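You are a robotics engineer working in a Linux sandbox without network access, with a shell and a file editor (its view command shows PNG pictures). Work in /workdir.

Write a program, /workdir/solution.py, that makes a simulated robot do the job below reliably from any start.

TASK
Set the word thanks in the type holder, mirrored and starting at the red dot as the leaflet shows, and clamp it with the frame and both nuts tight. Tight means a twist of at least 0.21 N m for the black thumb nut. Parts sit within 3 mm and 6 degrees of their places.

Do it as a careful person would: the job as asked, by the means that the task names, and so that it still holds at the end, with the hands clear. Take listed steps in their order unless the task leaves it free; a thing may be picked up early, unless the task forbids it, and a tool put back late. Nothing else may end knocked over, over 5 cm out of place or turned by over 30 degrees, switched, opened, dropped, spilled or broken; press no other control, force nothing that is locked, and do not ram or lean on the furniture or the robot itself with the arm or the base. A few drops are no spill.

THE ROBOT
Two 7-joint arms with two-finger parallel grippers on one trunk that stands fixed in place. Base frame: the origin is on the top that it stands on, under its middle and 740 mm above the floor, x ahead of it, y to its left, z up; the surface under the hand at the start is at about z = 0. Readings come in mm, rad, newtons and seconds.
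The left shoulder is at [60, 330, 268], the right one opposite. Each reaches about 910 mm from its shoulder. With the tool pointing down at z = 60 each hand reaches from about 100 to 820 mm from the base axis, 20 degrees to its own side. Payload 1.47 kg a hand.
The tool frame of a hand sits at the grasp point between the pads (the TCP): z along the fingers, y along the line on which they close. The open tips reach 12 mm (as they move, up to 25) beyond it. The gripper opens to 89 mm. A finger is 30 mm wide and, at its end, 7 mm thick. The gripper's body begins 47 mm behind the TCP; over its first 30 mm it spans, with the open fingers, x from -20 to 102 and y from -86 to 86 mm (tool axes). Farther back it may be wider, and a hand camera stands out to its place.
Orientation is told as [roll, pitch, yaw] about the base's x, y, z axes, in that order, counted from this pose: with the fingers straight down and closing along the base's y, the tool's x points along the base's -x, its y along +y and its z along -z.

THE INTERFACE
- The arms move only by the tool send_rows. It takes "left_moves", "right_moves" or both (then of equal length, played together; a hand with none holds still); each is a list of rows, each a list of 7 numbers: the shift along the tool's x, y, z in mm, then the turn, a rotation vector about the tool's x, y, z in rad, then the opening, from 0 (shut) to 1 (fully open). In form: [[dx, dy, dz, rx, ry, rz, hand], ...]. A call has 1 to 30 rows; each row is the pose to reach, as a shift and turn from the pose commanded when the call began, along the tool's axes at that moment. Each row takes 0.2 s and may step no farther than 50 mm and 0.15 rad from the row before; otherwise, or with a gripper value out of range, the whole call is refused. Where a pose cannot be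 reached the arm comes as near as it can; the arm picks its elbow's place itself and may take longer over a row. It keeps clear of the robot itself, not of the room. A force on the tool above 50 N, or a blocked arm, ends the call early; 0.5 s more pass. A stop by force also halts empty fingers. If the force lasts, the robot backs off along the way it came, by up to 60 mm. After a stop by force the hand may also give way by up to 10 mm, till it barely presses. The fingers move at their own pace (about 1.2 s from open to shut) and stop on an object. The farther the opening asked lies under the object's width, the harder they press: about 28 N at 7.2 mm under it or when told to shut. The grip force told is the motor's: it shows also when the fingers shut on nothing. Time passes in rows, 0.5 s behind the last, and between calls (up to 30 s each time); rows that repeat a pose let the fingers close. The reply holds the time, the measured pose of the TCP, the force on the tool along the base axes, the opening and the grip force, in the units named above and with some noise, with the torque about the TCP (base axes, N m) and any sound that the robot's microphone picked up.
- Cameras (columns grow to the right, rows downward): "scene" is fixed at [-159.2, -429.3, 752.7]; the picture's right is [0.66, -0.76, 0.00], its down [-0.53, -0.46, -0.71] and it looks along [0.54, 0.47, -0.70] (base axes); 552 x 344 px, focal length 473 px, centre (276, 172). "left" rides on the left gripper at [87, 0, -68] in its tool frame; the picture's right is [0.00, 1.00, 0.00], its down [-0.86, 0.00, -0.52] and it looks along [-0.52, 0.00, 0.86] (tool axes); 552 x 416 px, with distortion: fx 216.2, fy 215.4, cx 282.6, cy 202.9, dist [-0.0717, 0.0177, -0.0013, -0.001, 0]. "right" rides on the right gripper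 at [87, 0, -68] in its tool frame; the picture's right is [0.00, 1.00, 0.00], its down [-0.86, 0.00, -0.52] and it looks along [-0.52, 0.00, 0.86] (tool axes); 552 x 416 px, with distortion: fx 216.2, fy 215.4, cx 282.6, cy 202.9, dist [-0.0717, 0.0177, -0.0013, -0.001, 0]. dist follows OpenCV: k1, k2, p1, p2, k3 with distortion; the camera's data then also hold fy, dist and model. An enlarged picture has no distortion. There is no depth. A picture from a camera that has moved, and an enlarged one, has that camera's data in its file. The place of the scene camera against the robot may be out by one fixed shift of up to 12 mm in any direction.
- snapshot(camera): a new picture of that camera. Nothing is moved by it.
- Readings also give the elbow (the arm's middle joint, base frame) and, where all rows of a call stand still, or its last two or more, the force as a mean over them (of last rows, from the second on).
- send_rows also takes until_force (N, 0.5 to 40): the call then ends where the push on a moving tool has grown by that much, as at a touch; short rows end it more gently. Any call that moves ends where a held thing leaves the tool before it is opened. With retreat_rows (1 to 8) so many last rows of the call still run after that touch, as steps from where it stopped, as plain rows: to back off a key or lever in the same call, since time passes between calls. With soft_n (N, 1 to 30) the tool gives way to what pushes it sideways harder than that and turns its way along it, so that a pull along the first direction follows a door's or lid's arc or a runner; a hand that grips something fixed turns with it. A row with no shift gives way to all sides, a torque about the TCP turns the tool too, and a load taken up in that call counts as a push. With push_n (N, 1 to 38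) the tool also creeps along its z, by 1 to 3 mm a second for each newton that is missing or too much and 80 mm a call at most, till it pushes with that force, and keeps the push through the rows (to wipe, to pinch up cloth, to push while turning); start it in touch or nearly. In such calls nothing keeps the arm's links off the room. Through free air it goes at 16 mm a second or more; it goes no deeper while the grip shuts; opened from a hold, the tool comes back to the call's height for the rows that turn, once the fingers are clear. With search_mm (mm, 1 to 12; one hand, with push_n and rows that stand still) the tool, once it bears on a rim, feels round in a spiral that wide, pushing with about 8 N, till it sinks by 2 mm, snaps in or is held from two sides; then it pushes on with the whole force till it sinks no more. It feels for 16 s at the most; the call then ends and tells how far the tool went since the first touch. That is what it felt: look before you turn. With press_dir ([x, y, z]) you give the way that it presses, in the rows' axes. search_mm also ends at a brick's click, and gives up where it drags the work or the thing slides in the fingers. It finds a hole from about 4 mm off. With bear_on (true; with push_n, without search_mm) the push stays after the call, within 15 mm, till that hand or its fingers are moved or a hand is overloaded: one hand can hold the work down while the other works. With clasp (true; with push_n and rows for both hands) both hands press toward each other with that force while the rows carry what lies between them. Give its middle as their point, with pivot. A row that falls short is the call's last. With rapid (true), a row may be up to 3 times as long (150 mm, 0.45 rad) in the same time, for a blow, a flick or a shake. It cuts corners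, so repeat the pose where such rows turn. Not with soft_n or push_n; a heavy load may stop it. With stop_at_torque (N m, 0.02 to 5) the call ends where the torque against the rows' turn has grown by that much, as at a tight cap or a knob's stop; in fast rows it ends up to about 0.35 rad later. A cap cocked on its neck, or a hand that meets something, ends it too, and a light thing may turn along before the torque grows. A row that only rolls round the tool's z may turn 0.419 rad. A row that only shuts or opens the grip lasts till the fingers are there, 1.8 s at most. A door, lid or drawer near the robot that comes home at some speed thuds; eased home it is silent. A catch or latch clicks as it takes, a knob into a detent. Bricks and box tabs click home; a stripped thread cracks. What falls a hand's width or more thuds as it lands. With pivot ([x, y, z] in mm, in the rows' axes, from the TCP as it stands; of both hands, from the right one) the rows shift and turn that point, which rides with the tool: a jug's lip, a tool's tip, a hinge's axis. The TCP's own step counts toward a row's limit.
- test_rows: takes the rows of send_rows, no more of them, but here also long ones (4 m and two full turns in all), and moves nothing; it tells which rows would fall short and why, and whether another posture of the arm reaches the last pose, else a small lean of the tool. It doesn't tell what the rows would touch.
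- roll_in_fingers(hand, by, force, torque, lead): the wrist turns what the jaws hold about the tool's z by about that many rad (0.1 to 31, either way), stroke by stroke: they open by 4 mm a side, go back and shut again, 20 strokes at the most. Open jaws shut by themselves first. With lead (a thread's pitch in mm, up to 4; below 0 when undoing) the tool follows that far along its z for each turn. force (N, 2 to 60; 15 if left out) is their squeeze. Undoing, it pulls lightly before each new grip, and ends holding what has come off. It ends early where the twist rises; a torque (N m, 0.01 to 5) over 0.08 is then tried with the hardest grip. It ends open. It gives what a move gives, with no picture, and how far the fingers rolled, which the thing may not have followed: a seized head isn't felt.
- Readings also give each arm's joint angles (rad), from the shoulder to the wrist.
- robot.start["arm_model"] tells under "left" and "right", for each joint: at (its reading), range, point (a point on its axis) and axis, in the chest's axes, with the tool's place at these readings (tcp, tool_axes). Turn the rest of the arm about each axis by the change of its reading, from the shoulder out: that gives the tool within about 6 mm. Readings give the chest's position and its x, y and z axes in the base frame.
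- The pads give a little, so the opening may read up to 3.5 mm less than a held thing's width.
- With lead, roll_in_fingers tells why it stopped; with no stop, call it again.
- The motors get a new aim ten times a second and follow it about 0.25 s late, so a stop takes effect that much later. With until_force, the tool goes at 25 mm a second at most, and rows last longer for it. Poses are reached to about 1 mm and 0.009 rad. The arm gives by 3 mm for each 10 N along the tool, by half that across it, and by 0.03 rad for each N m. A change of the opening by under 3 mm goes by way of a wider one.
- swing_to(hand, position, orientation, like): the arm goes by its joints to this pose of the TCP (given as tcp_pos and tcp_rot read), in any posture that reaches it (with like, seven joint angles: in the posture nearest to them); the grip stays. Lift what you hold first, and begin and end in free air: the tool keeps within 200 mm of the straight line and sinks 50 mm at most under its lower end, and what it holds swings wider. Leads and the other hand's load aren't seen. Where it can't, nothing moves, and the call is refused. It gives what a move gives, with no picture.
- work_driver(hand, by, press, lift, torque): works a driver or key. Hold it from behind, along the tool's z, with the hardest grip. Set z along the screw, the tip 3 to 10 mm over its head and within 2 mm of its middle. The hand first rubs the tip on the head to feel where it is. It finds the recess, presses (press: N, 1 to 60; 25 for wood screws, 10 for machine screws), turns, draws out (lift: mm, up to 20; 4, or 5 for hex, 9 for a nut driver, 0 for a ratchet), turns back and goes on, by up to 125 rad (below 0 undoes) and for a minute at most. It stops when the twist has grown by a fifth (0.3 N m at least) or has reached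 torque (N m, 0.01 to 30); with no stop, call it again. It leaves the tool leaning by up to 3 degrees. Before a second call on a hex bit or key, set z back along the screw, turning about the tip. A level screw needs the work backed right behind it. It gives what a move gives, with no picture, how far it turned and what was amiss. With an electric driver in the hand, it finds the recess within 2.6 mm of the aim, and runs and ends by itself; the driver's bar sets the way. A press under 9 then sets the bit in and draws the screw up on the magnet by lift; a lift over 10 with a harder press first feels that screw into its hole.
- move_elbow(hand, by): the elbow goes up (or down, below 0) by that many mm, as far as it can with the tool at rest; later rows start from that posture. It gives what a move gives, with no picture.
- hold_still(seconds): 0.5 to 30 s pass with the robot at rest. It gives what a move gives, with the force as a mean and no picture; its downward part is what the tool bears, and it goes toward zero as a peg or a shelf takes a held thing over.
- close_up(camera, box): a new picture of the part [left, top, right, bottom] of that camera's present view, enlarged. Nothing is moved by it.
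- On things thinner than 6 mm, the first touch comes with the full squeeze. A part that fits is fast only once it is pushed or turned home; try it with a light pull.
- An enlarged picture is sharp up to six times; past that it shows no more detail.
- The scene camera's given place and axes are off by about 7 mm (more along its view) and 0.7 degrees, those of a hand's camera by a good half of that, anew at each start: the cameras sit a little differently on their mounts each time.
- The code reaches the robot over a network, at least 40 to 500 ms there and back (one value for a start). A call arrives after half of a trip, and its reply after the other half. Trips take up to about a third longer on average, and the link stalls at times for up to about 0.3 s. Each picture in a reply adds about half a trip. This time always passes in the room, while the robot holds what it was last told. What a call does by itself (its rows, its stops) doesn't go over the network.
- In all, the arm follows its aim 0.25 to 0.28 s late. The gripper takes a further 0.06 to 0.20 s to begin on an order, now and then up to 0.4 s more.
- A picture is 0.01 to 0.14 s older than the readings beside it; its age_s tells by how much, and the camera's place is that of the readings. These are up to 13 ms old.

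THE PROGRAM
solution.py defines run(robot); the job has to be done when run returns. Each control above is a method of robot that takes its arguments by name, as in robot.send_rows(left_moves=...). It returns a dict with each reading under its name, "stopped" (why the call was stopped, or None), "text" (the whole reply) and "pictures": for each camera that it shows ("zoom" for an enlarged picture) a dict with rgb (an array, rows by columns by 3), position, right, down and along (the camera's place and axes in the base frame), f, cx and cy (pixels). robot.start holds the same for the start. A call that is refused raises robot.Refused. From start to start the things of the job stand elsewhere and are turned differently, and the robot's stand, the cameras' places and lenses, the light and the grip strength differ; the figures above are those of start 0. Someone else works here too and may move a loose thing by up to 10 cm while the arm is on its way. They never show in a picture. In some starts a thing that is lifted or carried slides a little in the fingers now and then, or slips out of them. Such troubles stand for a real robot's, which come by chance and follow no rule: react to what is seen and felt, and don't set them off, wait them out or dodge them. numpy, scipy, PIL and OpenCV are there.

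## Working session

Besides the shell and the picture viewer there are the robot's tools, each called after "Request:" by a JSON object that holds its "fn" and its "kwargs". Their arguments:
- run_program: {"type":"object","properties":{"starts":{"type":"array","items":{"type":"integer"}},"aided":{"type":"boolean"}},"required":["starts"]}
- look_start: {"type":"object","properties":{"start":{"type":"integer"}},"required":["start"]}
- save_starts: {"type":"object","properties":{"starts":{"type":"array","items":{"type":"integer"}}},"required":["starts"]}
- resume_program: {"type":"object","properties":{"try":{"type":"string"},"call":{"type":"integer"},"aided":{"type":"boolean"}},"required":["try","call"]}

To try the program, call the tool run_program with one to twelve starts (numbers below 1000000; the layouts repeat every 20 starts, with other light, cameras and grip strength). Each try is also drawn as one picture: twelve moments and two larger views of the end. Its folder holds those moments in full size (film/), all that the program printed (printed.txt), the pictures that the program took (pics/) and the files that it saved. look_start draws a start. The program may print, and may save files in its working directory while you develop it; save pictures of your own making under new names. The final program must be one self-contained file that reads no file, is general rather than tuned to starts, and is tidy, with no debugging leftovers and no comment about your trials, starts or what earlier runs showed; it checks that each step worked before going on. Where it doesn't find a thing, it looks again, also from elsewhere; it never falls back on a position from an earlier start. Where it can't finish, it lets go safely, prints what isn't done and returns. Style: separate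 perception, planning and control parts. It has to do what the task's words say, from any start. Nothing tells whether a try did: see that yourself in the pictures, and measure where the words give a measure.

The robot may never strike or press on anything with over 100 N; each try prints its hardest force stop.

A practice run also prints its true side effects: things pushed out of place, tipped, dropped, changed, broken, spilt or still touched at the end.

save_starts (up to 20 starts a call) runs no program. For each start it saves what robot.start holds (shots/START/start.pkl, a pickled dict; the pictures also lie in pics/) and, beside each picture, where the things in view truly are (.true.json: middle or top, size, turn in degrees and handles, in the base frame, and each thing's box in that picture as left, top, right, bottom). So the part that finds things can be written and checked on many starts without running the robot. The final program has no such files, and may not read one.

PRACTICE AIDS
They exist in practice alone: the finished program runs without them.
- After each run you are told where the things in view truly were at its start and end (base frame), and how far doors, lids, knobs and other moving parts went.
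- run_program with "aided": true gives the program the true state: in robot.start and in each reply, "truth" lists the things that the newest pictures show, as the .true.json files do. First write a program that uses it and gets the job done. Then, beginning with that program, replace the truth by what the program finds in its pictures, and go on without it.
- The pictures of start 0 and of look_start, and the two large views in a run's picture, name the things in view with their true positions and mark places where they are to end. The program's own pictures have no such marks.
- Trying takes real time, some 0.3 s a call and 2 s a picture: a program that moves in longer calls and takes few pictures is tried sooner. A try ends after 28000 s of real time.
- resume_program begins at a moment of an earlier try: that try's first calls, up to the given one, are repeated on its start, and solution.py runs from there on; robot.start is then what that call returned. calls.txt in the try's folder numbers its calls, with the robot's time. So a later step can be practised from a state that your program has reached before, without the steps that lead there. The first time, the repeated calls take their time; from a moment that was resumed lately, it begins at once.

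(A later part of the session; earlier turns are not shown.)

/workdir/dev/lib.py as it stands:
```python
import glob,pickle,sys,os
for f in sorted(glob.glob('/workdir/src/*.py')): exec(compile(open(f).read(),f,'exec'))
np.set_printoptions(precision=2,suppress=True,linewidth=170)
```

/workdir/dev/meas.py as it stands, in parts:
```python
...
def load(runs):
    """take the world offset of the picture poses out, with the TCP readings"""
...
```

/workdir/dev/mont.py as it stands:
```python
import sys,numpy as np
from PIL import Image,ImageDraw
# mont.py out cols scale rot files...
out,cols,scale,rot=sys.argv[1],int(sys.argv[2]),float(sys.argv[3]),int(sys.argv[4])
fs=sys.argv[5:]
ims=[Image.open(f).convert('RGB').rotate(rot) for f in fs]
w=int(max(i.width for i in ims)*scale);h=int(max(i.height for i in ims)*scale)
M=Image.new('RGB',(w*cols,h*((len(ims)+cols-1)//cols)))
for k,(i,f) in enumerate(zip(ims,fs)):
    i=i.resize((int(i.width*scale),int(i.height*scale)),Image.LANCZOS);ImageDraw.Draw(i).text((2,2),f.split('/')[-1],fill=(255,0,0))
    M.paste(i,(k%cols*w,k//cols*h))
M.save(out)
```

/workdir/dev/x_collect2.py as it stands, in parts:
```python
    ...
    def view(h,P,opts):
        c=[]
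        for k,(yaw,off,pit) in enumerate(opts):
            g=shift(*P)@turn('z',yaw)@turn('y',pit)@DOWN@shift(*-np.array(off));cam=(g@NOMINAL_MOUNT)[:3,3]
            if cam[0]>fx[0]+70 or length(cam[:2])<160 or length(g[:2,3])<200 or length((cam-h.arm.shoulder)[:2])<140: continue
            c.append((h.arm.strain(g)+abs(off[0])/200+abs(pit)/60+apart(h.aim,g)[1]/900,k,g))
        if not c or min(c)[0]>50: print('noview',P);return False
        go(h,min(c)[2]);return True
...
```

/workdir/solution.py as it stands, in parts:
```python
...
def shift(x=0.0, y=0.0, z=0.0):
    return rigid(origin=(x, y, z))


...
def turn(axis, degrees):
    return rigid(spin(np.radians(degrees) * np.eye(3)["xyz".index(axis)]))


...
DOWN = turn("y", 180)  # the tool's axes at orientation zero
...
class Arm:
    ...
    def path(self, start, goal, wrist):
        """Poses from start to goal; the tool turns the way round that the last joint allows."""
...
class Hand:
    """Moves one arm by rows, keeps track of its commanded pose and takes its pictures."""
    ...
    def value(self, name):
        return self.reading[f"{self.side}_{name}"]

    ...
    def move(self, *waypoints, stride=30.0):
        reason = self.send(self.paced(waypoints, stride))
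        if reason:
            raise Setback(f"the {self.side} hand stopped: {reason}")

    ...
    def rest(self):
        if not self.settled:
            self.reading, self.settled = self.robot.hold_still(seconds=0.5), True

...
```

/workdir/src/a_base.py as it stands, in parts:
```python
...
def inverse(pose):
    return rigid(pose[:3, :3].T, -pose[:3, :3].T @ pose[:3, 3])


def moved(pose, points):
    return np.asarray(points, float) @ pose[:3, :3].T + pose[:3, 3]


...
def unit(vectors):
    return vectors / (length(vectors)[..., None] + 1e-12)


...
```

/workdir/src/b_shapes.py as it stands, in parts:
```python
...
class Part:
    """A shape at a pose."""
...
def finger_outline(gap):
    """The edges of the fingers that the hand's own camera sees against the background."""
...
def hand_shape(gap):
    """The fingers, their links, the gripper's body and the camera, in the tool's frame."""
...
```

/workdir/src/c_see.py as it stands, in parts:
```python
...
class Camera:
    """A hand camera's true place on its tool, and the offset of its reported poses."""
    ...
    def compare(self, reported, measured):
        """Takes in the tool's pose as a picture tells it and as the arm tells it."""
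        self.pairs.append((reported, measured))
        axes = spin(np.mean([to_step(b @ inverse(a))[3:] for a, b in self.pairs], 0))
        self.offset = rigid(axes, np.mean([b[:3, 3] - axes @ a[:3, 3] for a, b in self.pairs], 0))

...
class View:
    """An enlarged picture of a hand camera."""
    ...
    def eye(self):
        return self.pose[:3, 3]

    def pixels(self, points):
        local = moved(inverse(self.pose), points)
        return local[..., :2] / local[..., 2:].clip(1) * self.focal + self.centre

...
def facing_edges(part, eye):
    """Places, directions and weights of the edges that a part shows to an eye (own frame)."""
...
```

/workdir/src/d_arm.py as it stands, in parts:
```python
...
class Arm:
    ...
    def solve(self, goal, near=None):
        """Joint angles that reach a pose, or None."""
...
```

View /workdir/dev/m.png

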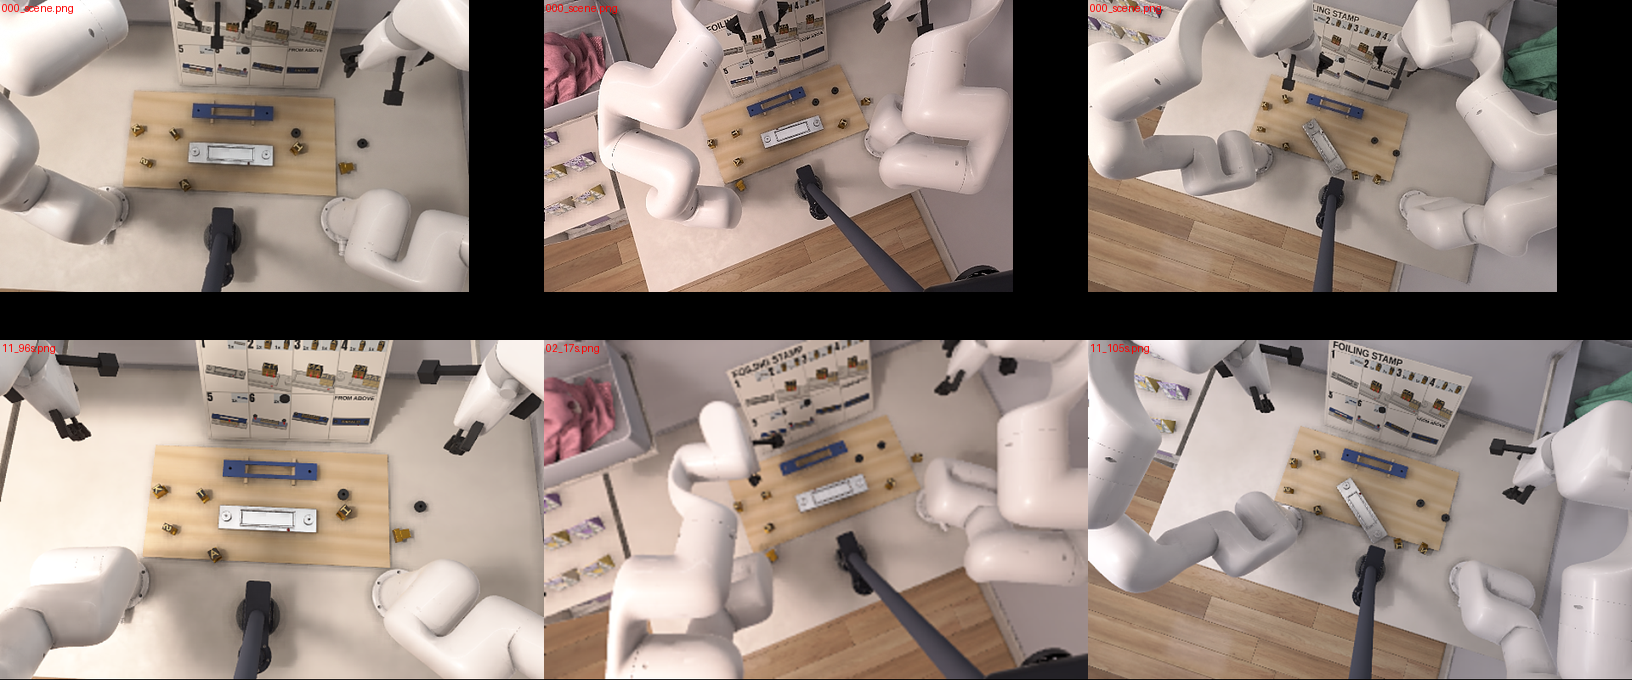

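```bash
cd /workdir && cat > dev/x_up.py <<'E'

import pickle
def run(robot):
    hands=[Hand(robot,s) for s in('left','right')]
    LOG=[]
    def go(h,g):
        try:h.move(*h.arm.path(h.aim,g,h.value('joint angles')[6]),stride=45)
        except Setback as e:print(e,g[:3,3].round())
    for h in hands:
        go(h,shift(z=220-h.aim[2,3])@h.aim)
    for h in hands:
        go(h,shift(350,h.sign*350,150)@turn('z',h.sign*120)@DOWN)
    for h in hands:
        go(h,shift(350,h.sign*150,250)@turn('z',h.sign*90)@DOWN)
        for t in (45,80):
            g=shift(350,h.sign*(150-t*2),250)@turn('x',-h.sign*t)@turn('z',-h.sign*90)@DOWN
            go(h,g);h.rest();LOG.append(robot.snapshot(camera=h.side)['pictures'][h.side])
        go(h,shift(-60,0,0)@g);h.rest();LOG.append(robot.snapshot(camera=h.side)['pictures'][h.side])
        go(h,shift(350,h.sign*150,250)@turn('z',h.sign*90)@DOWN)
        go(h,shift(350,h.sign*350,150)@turn('z',h.sign*120)@DOWN)
    pickle.dump(LOG,open('log.pkl','wb'))
E
cat src/*.py dev/x_up.py > solution.py
```

```text
(no output)
```

Request:
{"fn": "run_program", "kwargs": {"starts": [18], "aided": true}}

```text
start 18: the program ran to its end; ended at 54 s after 28 calls; force stops 2, the hardest at 56 N; side effects: none; picture: runs/010_start18/film.png
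truly, at the start (base frame, mm): type holder middle [220.0, -23.0, 30.0], turned 87.0 degrees; letter t type middle [290.0, 184.0, 25.0], turned -172.0 degrees; letter h type middle [177.0, -216.0, 25.0], turned 45.0 degrees; letter a type middle [183.0, 211.0, 25.0], turned -169.0 degrees; letter n type middle [227.0, -340.0, 17.0], turned 164.0 degrees; letter k type middle [288.0, 283.0, 25.0], turned 83.0 degrees; letter s type middle [97.0, 234.0, 8.0], turned -162.0 degrees; blue clamp frame middle [355.0, -10.0, 21.0], turned -90.0 degrees; black thumb nut middle [297.0, -154.0, 15.0], turned 147.0 degrees; black thumb nut middle [313.0, -244.0, 15.0], turned 108.0 degrees; leaflet middle [538.0, -62.0, 133.0], turned -89.0 degrees; type project board middle [270.0, -10.0, 9.0], turned -90.0 degrees
truly, at the end (base frame, mm): type holder middle [220.0, -23.0, 30.0], turned 87.0 degrees; letter t type middle [290.0, 184.0, 25.0], turned -172.0 degrees; letter h type middle [177.0, -216.0, 25.0], turned 45.0 degrees; letter a type middle [183.0, 211.0, 25.0], turned -169.0 degrees; letter n type middle [227.0, -340.0, 17.0], turned 164.0 degrees; letter k type middle [288.0, 283.0, 25.0], turned 83.0 degrees; letter s type middle [97.0, 234.0, 8.0], turned -162.0 degrees; blue clamp frame middle [355.0, -10.0, 21.0], turned -90.0 degrees; black thumb nut middle [297.0, -154.0, 15.0], turned 147.0 degrees; black thumb nut middle [313.0, -244.0, 15.0], turned 108.0 degrees; leaflet middle [538.0, -62.0, 133.0], turned -89.0 degrees; type project board middle [270.0, -10.0, 9.0], turned -90.0 degrees
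the right hand stopped: stopped in row 4 (right hand): the force on the tool passed its limit at 56 N (the readings are from after the stop); the commanded pose is now the measured one [ 340. -356.  220.]
the left hand stopped: stopped in row 15 (left hand): the arm was blocked; the commanded pose is now the measured one [350. 350. 150.]
the right hand stopped: stopped in row 9 (right hand): the force on the tool passed its limit at 50 N (the readings are from after the stop); the commanded pose is now the measured one [ 350. -350.  150.]
the left hand stopped: stopped in row 5 (left hand): the arm was blocked (hand on something outside); the commanded pose is now the measured one [350. 350. 150.]
```

```bash
cd /workdir && ls runs/010_start18/pics; python3 dev/mont.py dev/m.png 3 0.95 0 runs/010_start18/pics/0[0-9][1-9]*.png runs/010_start18/pics/0[1-9]0*.png runs/010_start18/film/0[012]* 2>&1 | tail -1; python3 dev/mont.py dev/m.png 3 0.95 0 $(ls runs/010_start18/pics/*.png | tail -6) runs/010_start18/film/0[012]*
```

```text
000_left.json
000_left.png
000_right.json
000_right.png
000_scene.json
000_scene.png
010_left.json
010_left.png
013_left.json
013_left.png
017_left.json
017_left.png
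026_right.json
026_right.png
029_right.json
029_right.png
033_right.json
033_right.png
```

View /workdir/dev/m.png

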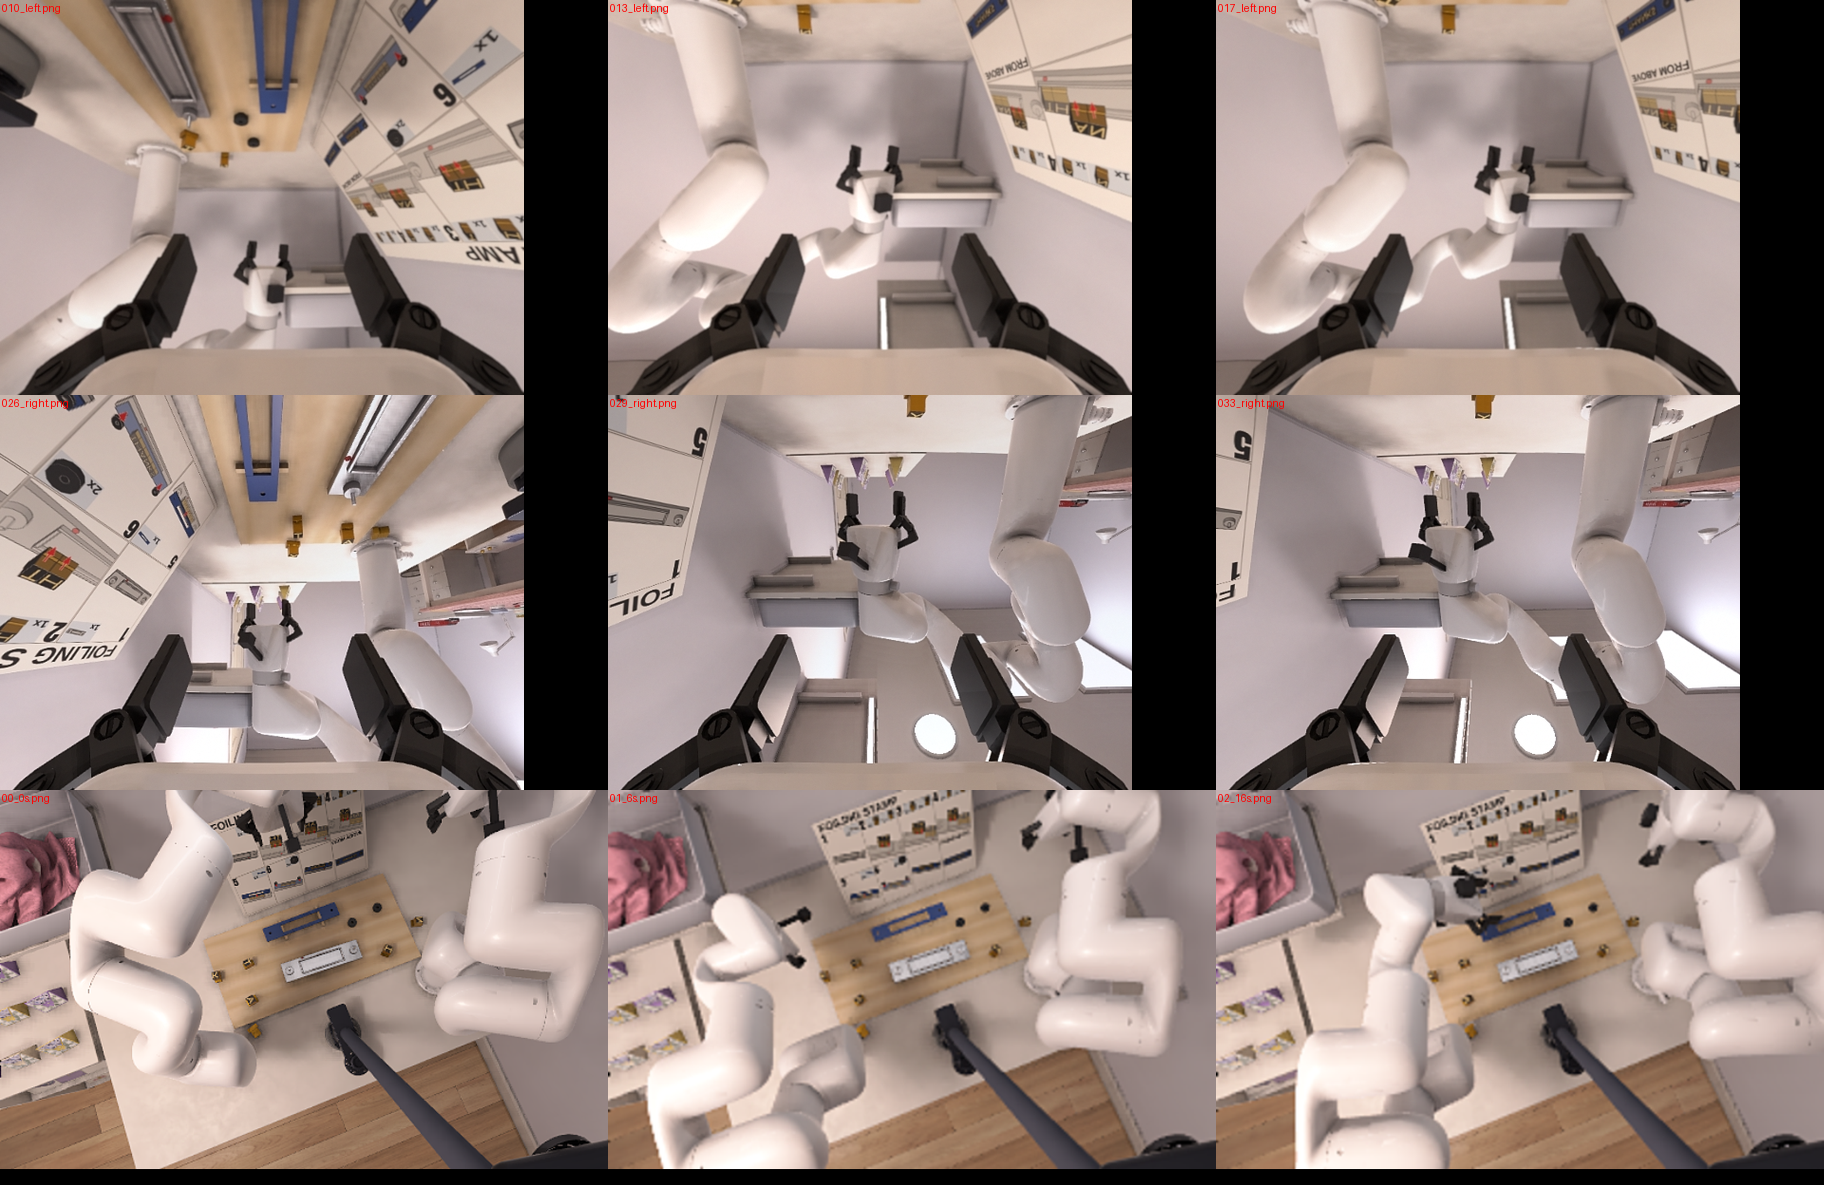

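```bash
cd /workdir && cat > dev/crop.py <<'E'
import sys
from PIL import Image,ImageDraw
# crop.py out scale cols file l t r b ...
out,sc,cols=sys.argv[1],int(sys.argv[2]),int(sys.argv[3]);a=sys.argv[4:];ims=[]
for k in range(0,len(a),5):
    l,t,r,b=map(int,a[k+1:k+5]);im=Image.open(a[k]).convert('RGB').crop((l,t,r,b)).resize(((r-l)*sc,(b-t)*sc),Image.BICUBIC);d=ImageDraw.Draw(im)
    for x in range(l+(-l)%20,r,20): d.line([((x-l+.5)*sc,0),((x-l+.5)*sc,8)],fill='red');d.text(((x-l)*sc,8),str(x),fill='red')
    for y in range(t+(-t)%20,b,20): d.line([(0,(y-t+.5)*sc),(8,(y-t+.5)*sc)],fill='red');d.text((8,(y-t)*sc),str(y),fill='red')
    ims.append(im)
w=max(i.width for i in ims);h=max(i.height for i in ims);M=Image.new('RGB',(w*cols,h*((len(ims)+cols-1)//cols)))
for k,i in enumerate(ims):M.paste(i,(k%cols*w,k//cols*h))
M.save(out)
E
P=runs/010_start18/pics; python3 dev/crop.py dev/m.png 3 3 $P/010_left.png 260 180 440 360 $P/013_left.png 260 140 440 340 $P/017_left.png 280 140 460 340 $P/026_right.png 160 200 340 400 $P/029_right.png 120 140 300 340 $P/033_right.png 100 140 280 340
```

```text
(no output)
```

View /workdir/dev/m.png

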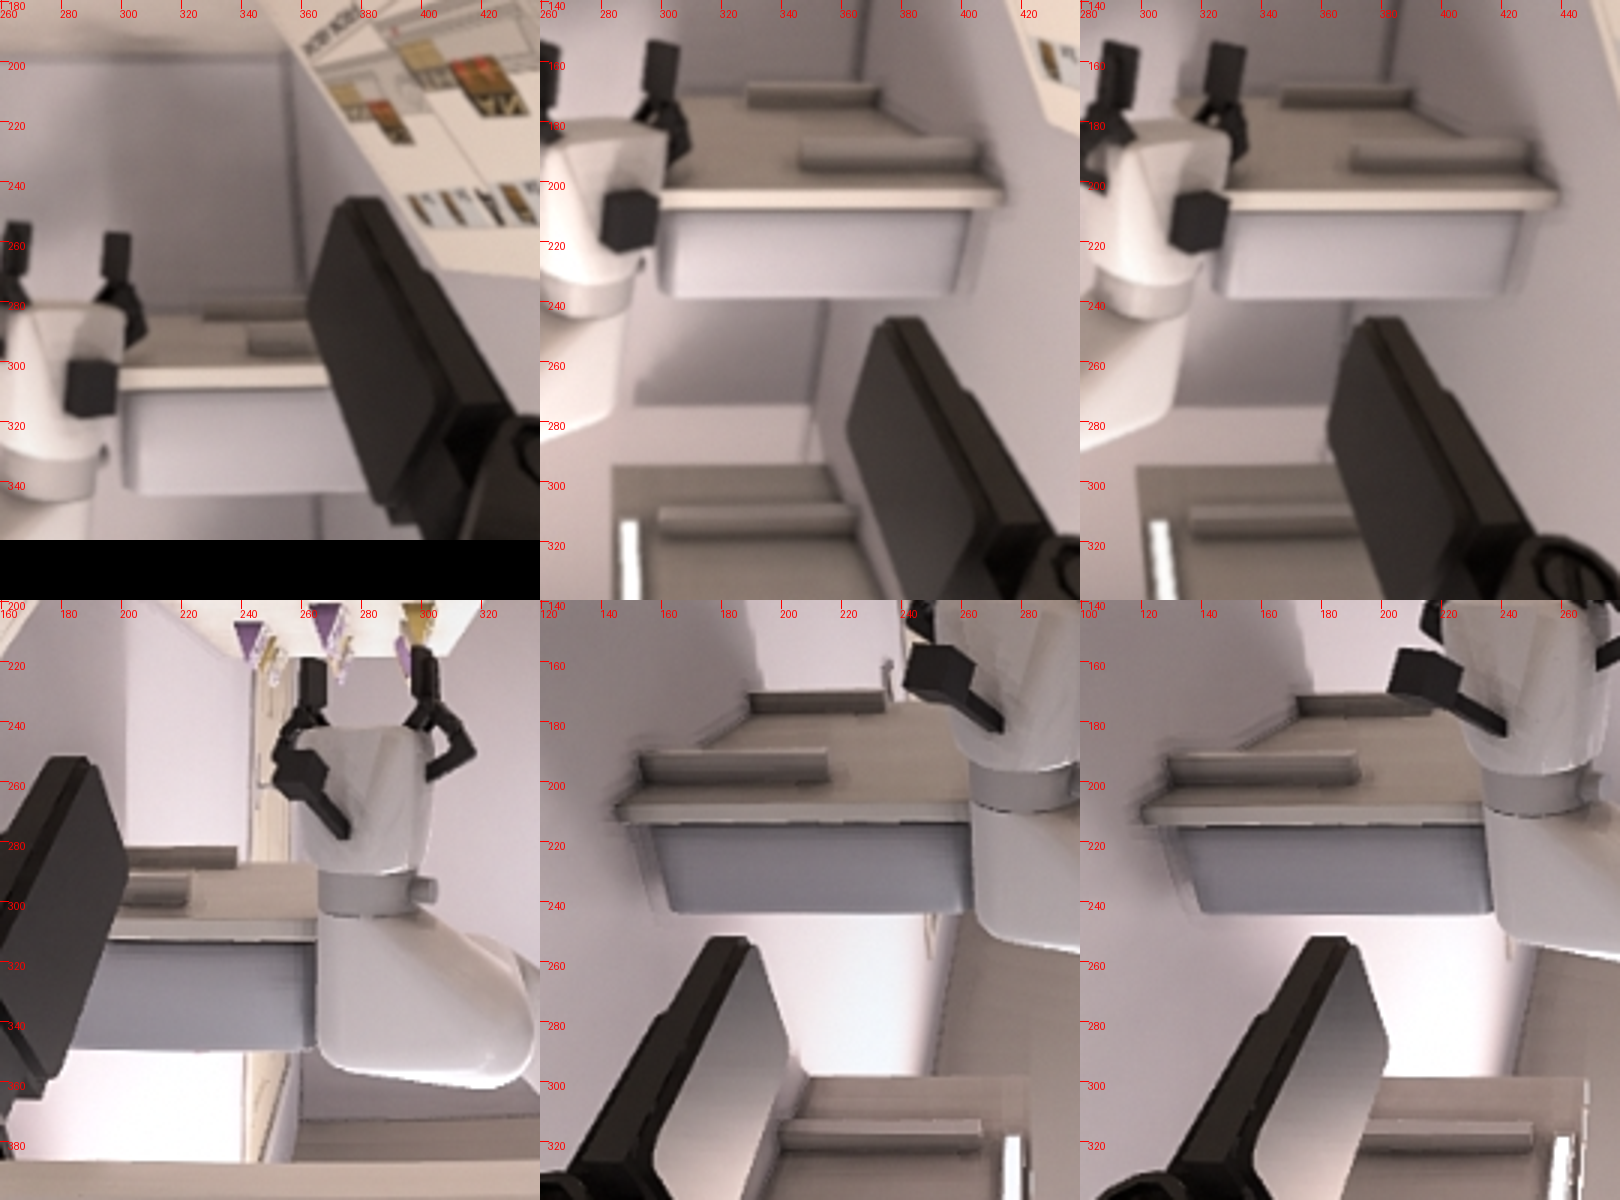

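```bash
cd /workdir && python3 - <<'E'
exec(open('dev/lib.py').read())
L=pickle.load(open('runs/010_start18/log.pkl','rb'))
def ray(k,u,v):
    p=L[k];K=np.array([[p['f'],0,p['cx']],[0,p['fy'],p['cy']],[0,0,1]])
    x,y=cv2.undistortPoints(np.float64([[[u,v]]]),K,np.array(p['dist']))[0,0]
    return np.array(p['position']),unit(np.array(p['right'])*x+np.array(p['down'])*y+np.array(p['along']))
def tri(*o):
    A=np.zeros((3,3));b=np.zeros(3)
    for q in o:
        c,d=ray(*q);M=np.eye(3)-np.outer(d,d);A+=M;b+=M@c
    return np.linalg.solve(A,b)
print('R bin top front',tri((0,304,344),(1,303,238),(2,327,239)))
print('R bin top back',tri((1,397.5,237),(2,420.5,238.5)))
print('R shelf near back top',tri((1,414,208),(2,439,208)))
print('R bracket front',tri((0,342,298),(1,346,196.5),(2,370,196)))
print('R far bracket',tri((0,327,286),(1,329,176),(2,346.5,176)))
print('L bracket front',tri((3,222.5,301.5),(4,215.5,200.5),(5,192,201)))
print('L bin top back',tri((4,164,244),(5,139,244)))
print('L shelf back top',tri((4,144,213),(5,119.5,214)))
print('L far bracket',tri((3,238.5,289),(4,234.5,177)))
print('high shelf R',tri((1,284,294.5),(2,298,294.5)),'bracket',tri((1,299.5,317),(2,316.5,317)))
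print('high shelf L',tri((4,281,298.5),(5,268,299)),tri((4,266.5,322),(5,250,322)))
E
```

```text
R bin top front [ 396.79 -377.52  441.68]
R bin top back [ 632.32 -382.9   445.19]
R shelf near back top [ 643.54 -364.38  357.52]
R bracket front [ 498.33 -409.75  345.66]
R far bracket [ 496.33 -602.22  343.7 ]
L bracket front [495.51 379.65 343.54]
L bin top back [610.82 332.13 427.7 ]
L shelf back top [656.34 357.48 364.67]
L far bracket [498.43 592.94 344.07]
high shelf R [ 355.92 -637.85  874.55] bracket [ 409.49 -476.73  821.79]
high shelf L [358.95 665.19 921.48] [408.48 472.91 836.9 ]
```

```bash
cd /workdir
python3 - <<'E'
exec(open('dev/lib.py').read())
ims=[]
for d in sorted(glob.glob('runs/00[89]_*')):
    L=pickle.load(open(d+'/log.pkl','rb'))
    w=[e for e in L['log'] if e['tag']=='side']
    n=int(d.split('start')[1]);e=w[1 if n in(2,3,6,12,16,19) else 0]
    im=cv2.resize(e['pic']['rgb'],(460,347));cv2.putText(im,str(n),(5,20),0,0.7,(255,0,0),2);ims.append(im)
ims.append(ims[0]*0)
cv2.imwrite('dev/m.png',np.vstack([np.hstack(ims[k:k+4]) for k in range(0,12,4)])[...,::-1])
E
```

```text
(no output)
```

View /workdir/dev/m.png

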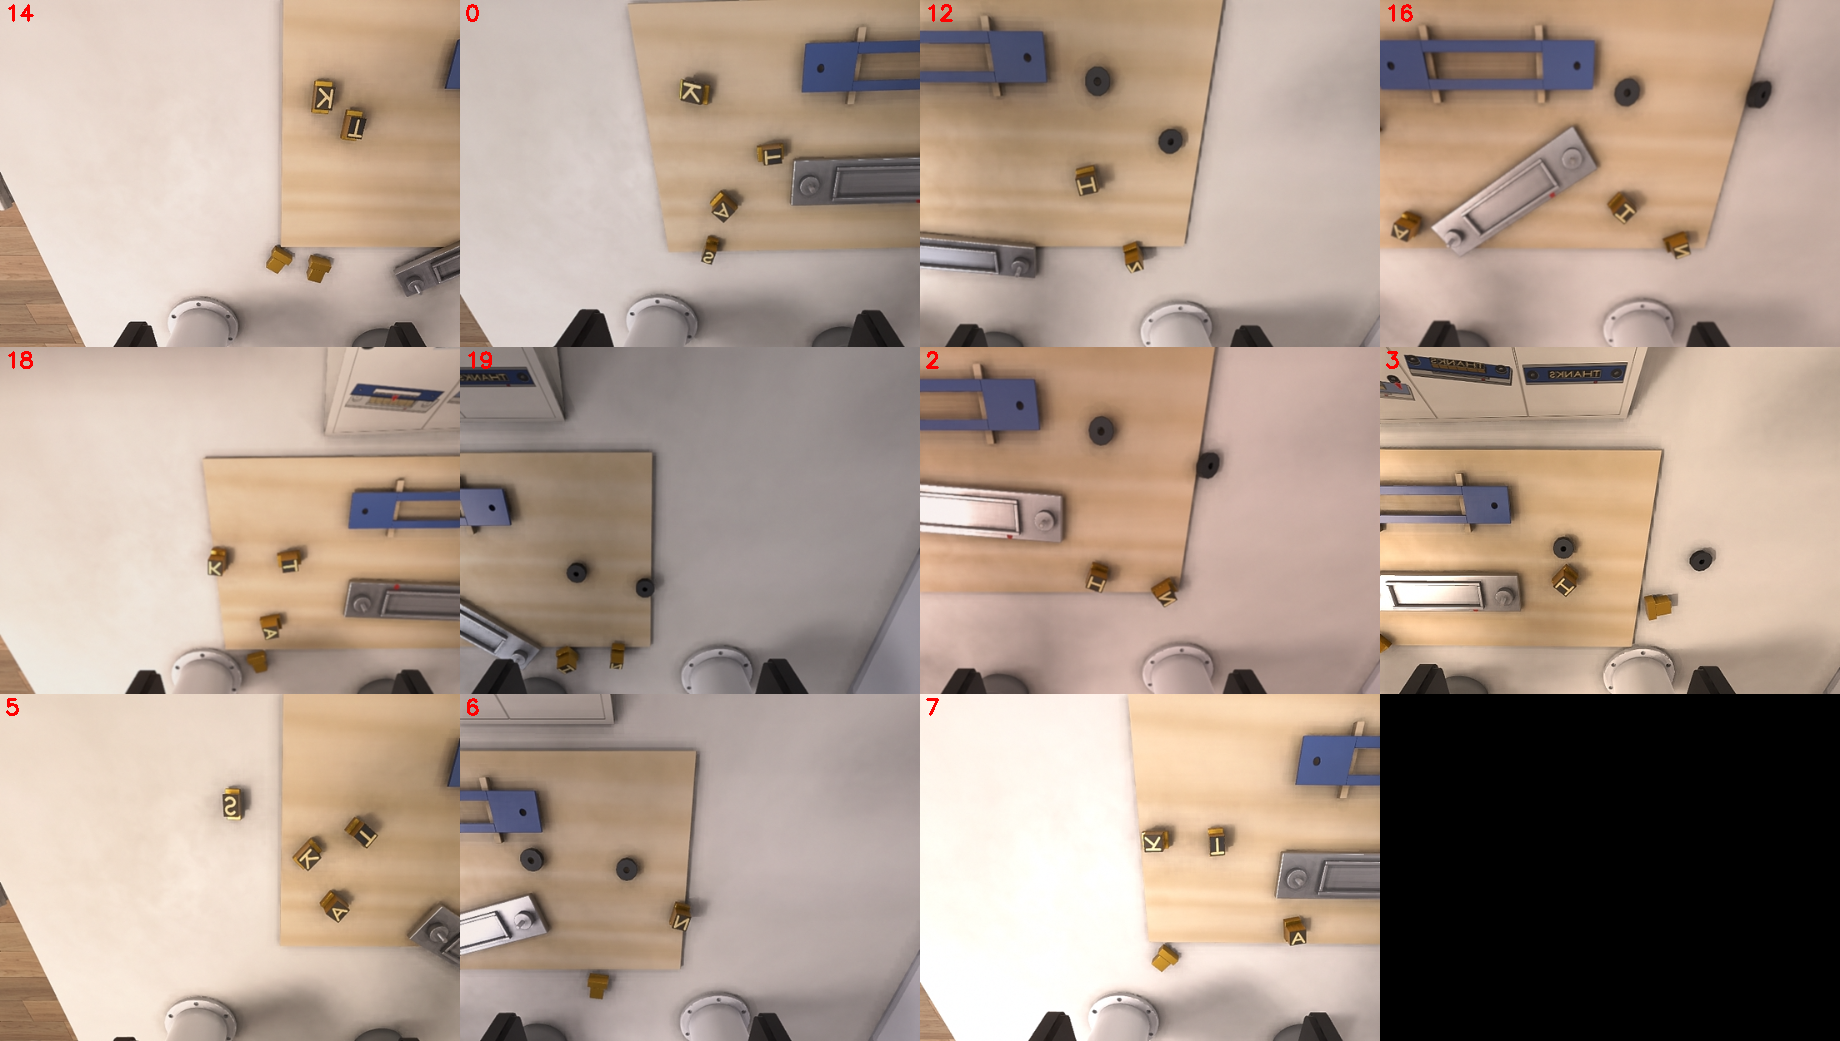

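```bash
cd /workdir && cat >> dev/lib.py <<'E'
def load(d):
    L=pickle.load(open(d+'/log.pkl','rb'));cams={s:Camera(L['start'][s]) for s in('left','right')}
    for e in L['log']:
        e['view']=View(e['pic'],cams[e['h']],e['gap']);e['view'].rgb=e['pic']['rgb'];cams[e['h']].compare(e['view'].reported_tool,e['pose'])
    L['cams']=cams;return L
def draw(view,parts=(),text='',hand=False,sc=1):
    im=np.ascontiguousarray(view.rgb if hasattr(view,'rgb') else view.colours.astype(np.uint8)).copy()
    if sc!=1:im=cv2.resize(im,None,fx=sc,fy=sc,interpolation=cv2.INTER_CUBIC)
    for k,p in enumerate(parts):
        pl,_,w=facing_edges(p,view.eye)
        for (u,v),ww in zip((view.pixels(moved(p.pose,pl))+.5)*sc-.5,w):
            if abs(u)+abs(v)<1e4:cv2.circle(im,(int(u*16),int(v*16)),14,[(255,0,0),(0,255,0),(0,0,255),(255,0,255)][k%4] if ww>.45 else (0,255,255),-1,cv2.LINE_AA,4)
    if hand:
        for s in hand_shape(round(view.gap)).solids:
            c=moved(view.tool,s.corners)
            if (moved(inverse(view.pose),c)[:,2]>10).all():cv2.polylines(im,[cv2.convexHull(np.int32(view.pixels(c)*sc))],True,(0,255,0))
    cv2.putText(im,text,(4,16),0,0.55,(255,0,0),2);return im
def mont(ims,cols,w=460,out='/workdir/dev/m.png'):
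    ims=[cv2.resize(i,(w,int(w*417/552)),interpolation=cv2.INTER_AREA) for i in ims]
    while len(ims)%cols:ims.append(ims[0]*0)
    cv2.imwrite(out,np.vstack([np.hstack(ims[k:k+cols]) for k in range(0,len(ims),cols)])[...,::-1])
DATA=sorted(glob.glob('/workdir/runs/00[89]_*'),key=lambda d:int(d.split('start')[1]))
E
python3 - <<'E'
exec(open('dev/lib.py').read())
ims=[]
for d in DATA[0],DATA[4]:
    L=load(d)
    for e in L['log']:
        if e['tag']=='fingers' and (e['h']=='left' or e['gap']<30):v=e['view'];ims.append(draw(v,[Part(finger_outline(v.gap),v.tool)],hand=e['h']=='left'))
mont(ims,3,552)
E
```

```text
(no output)
```

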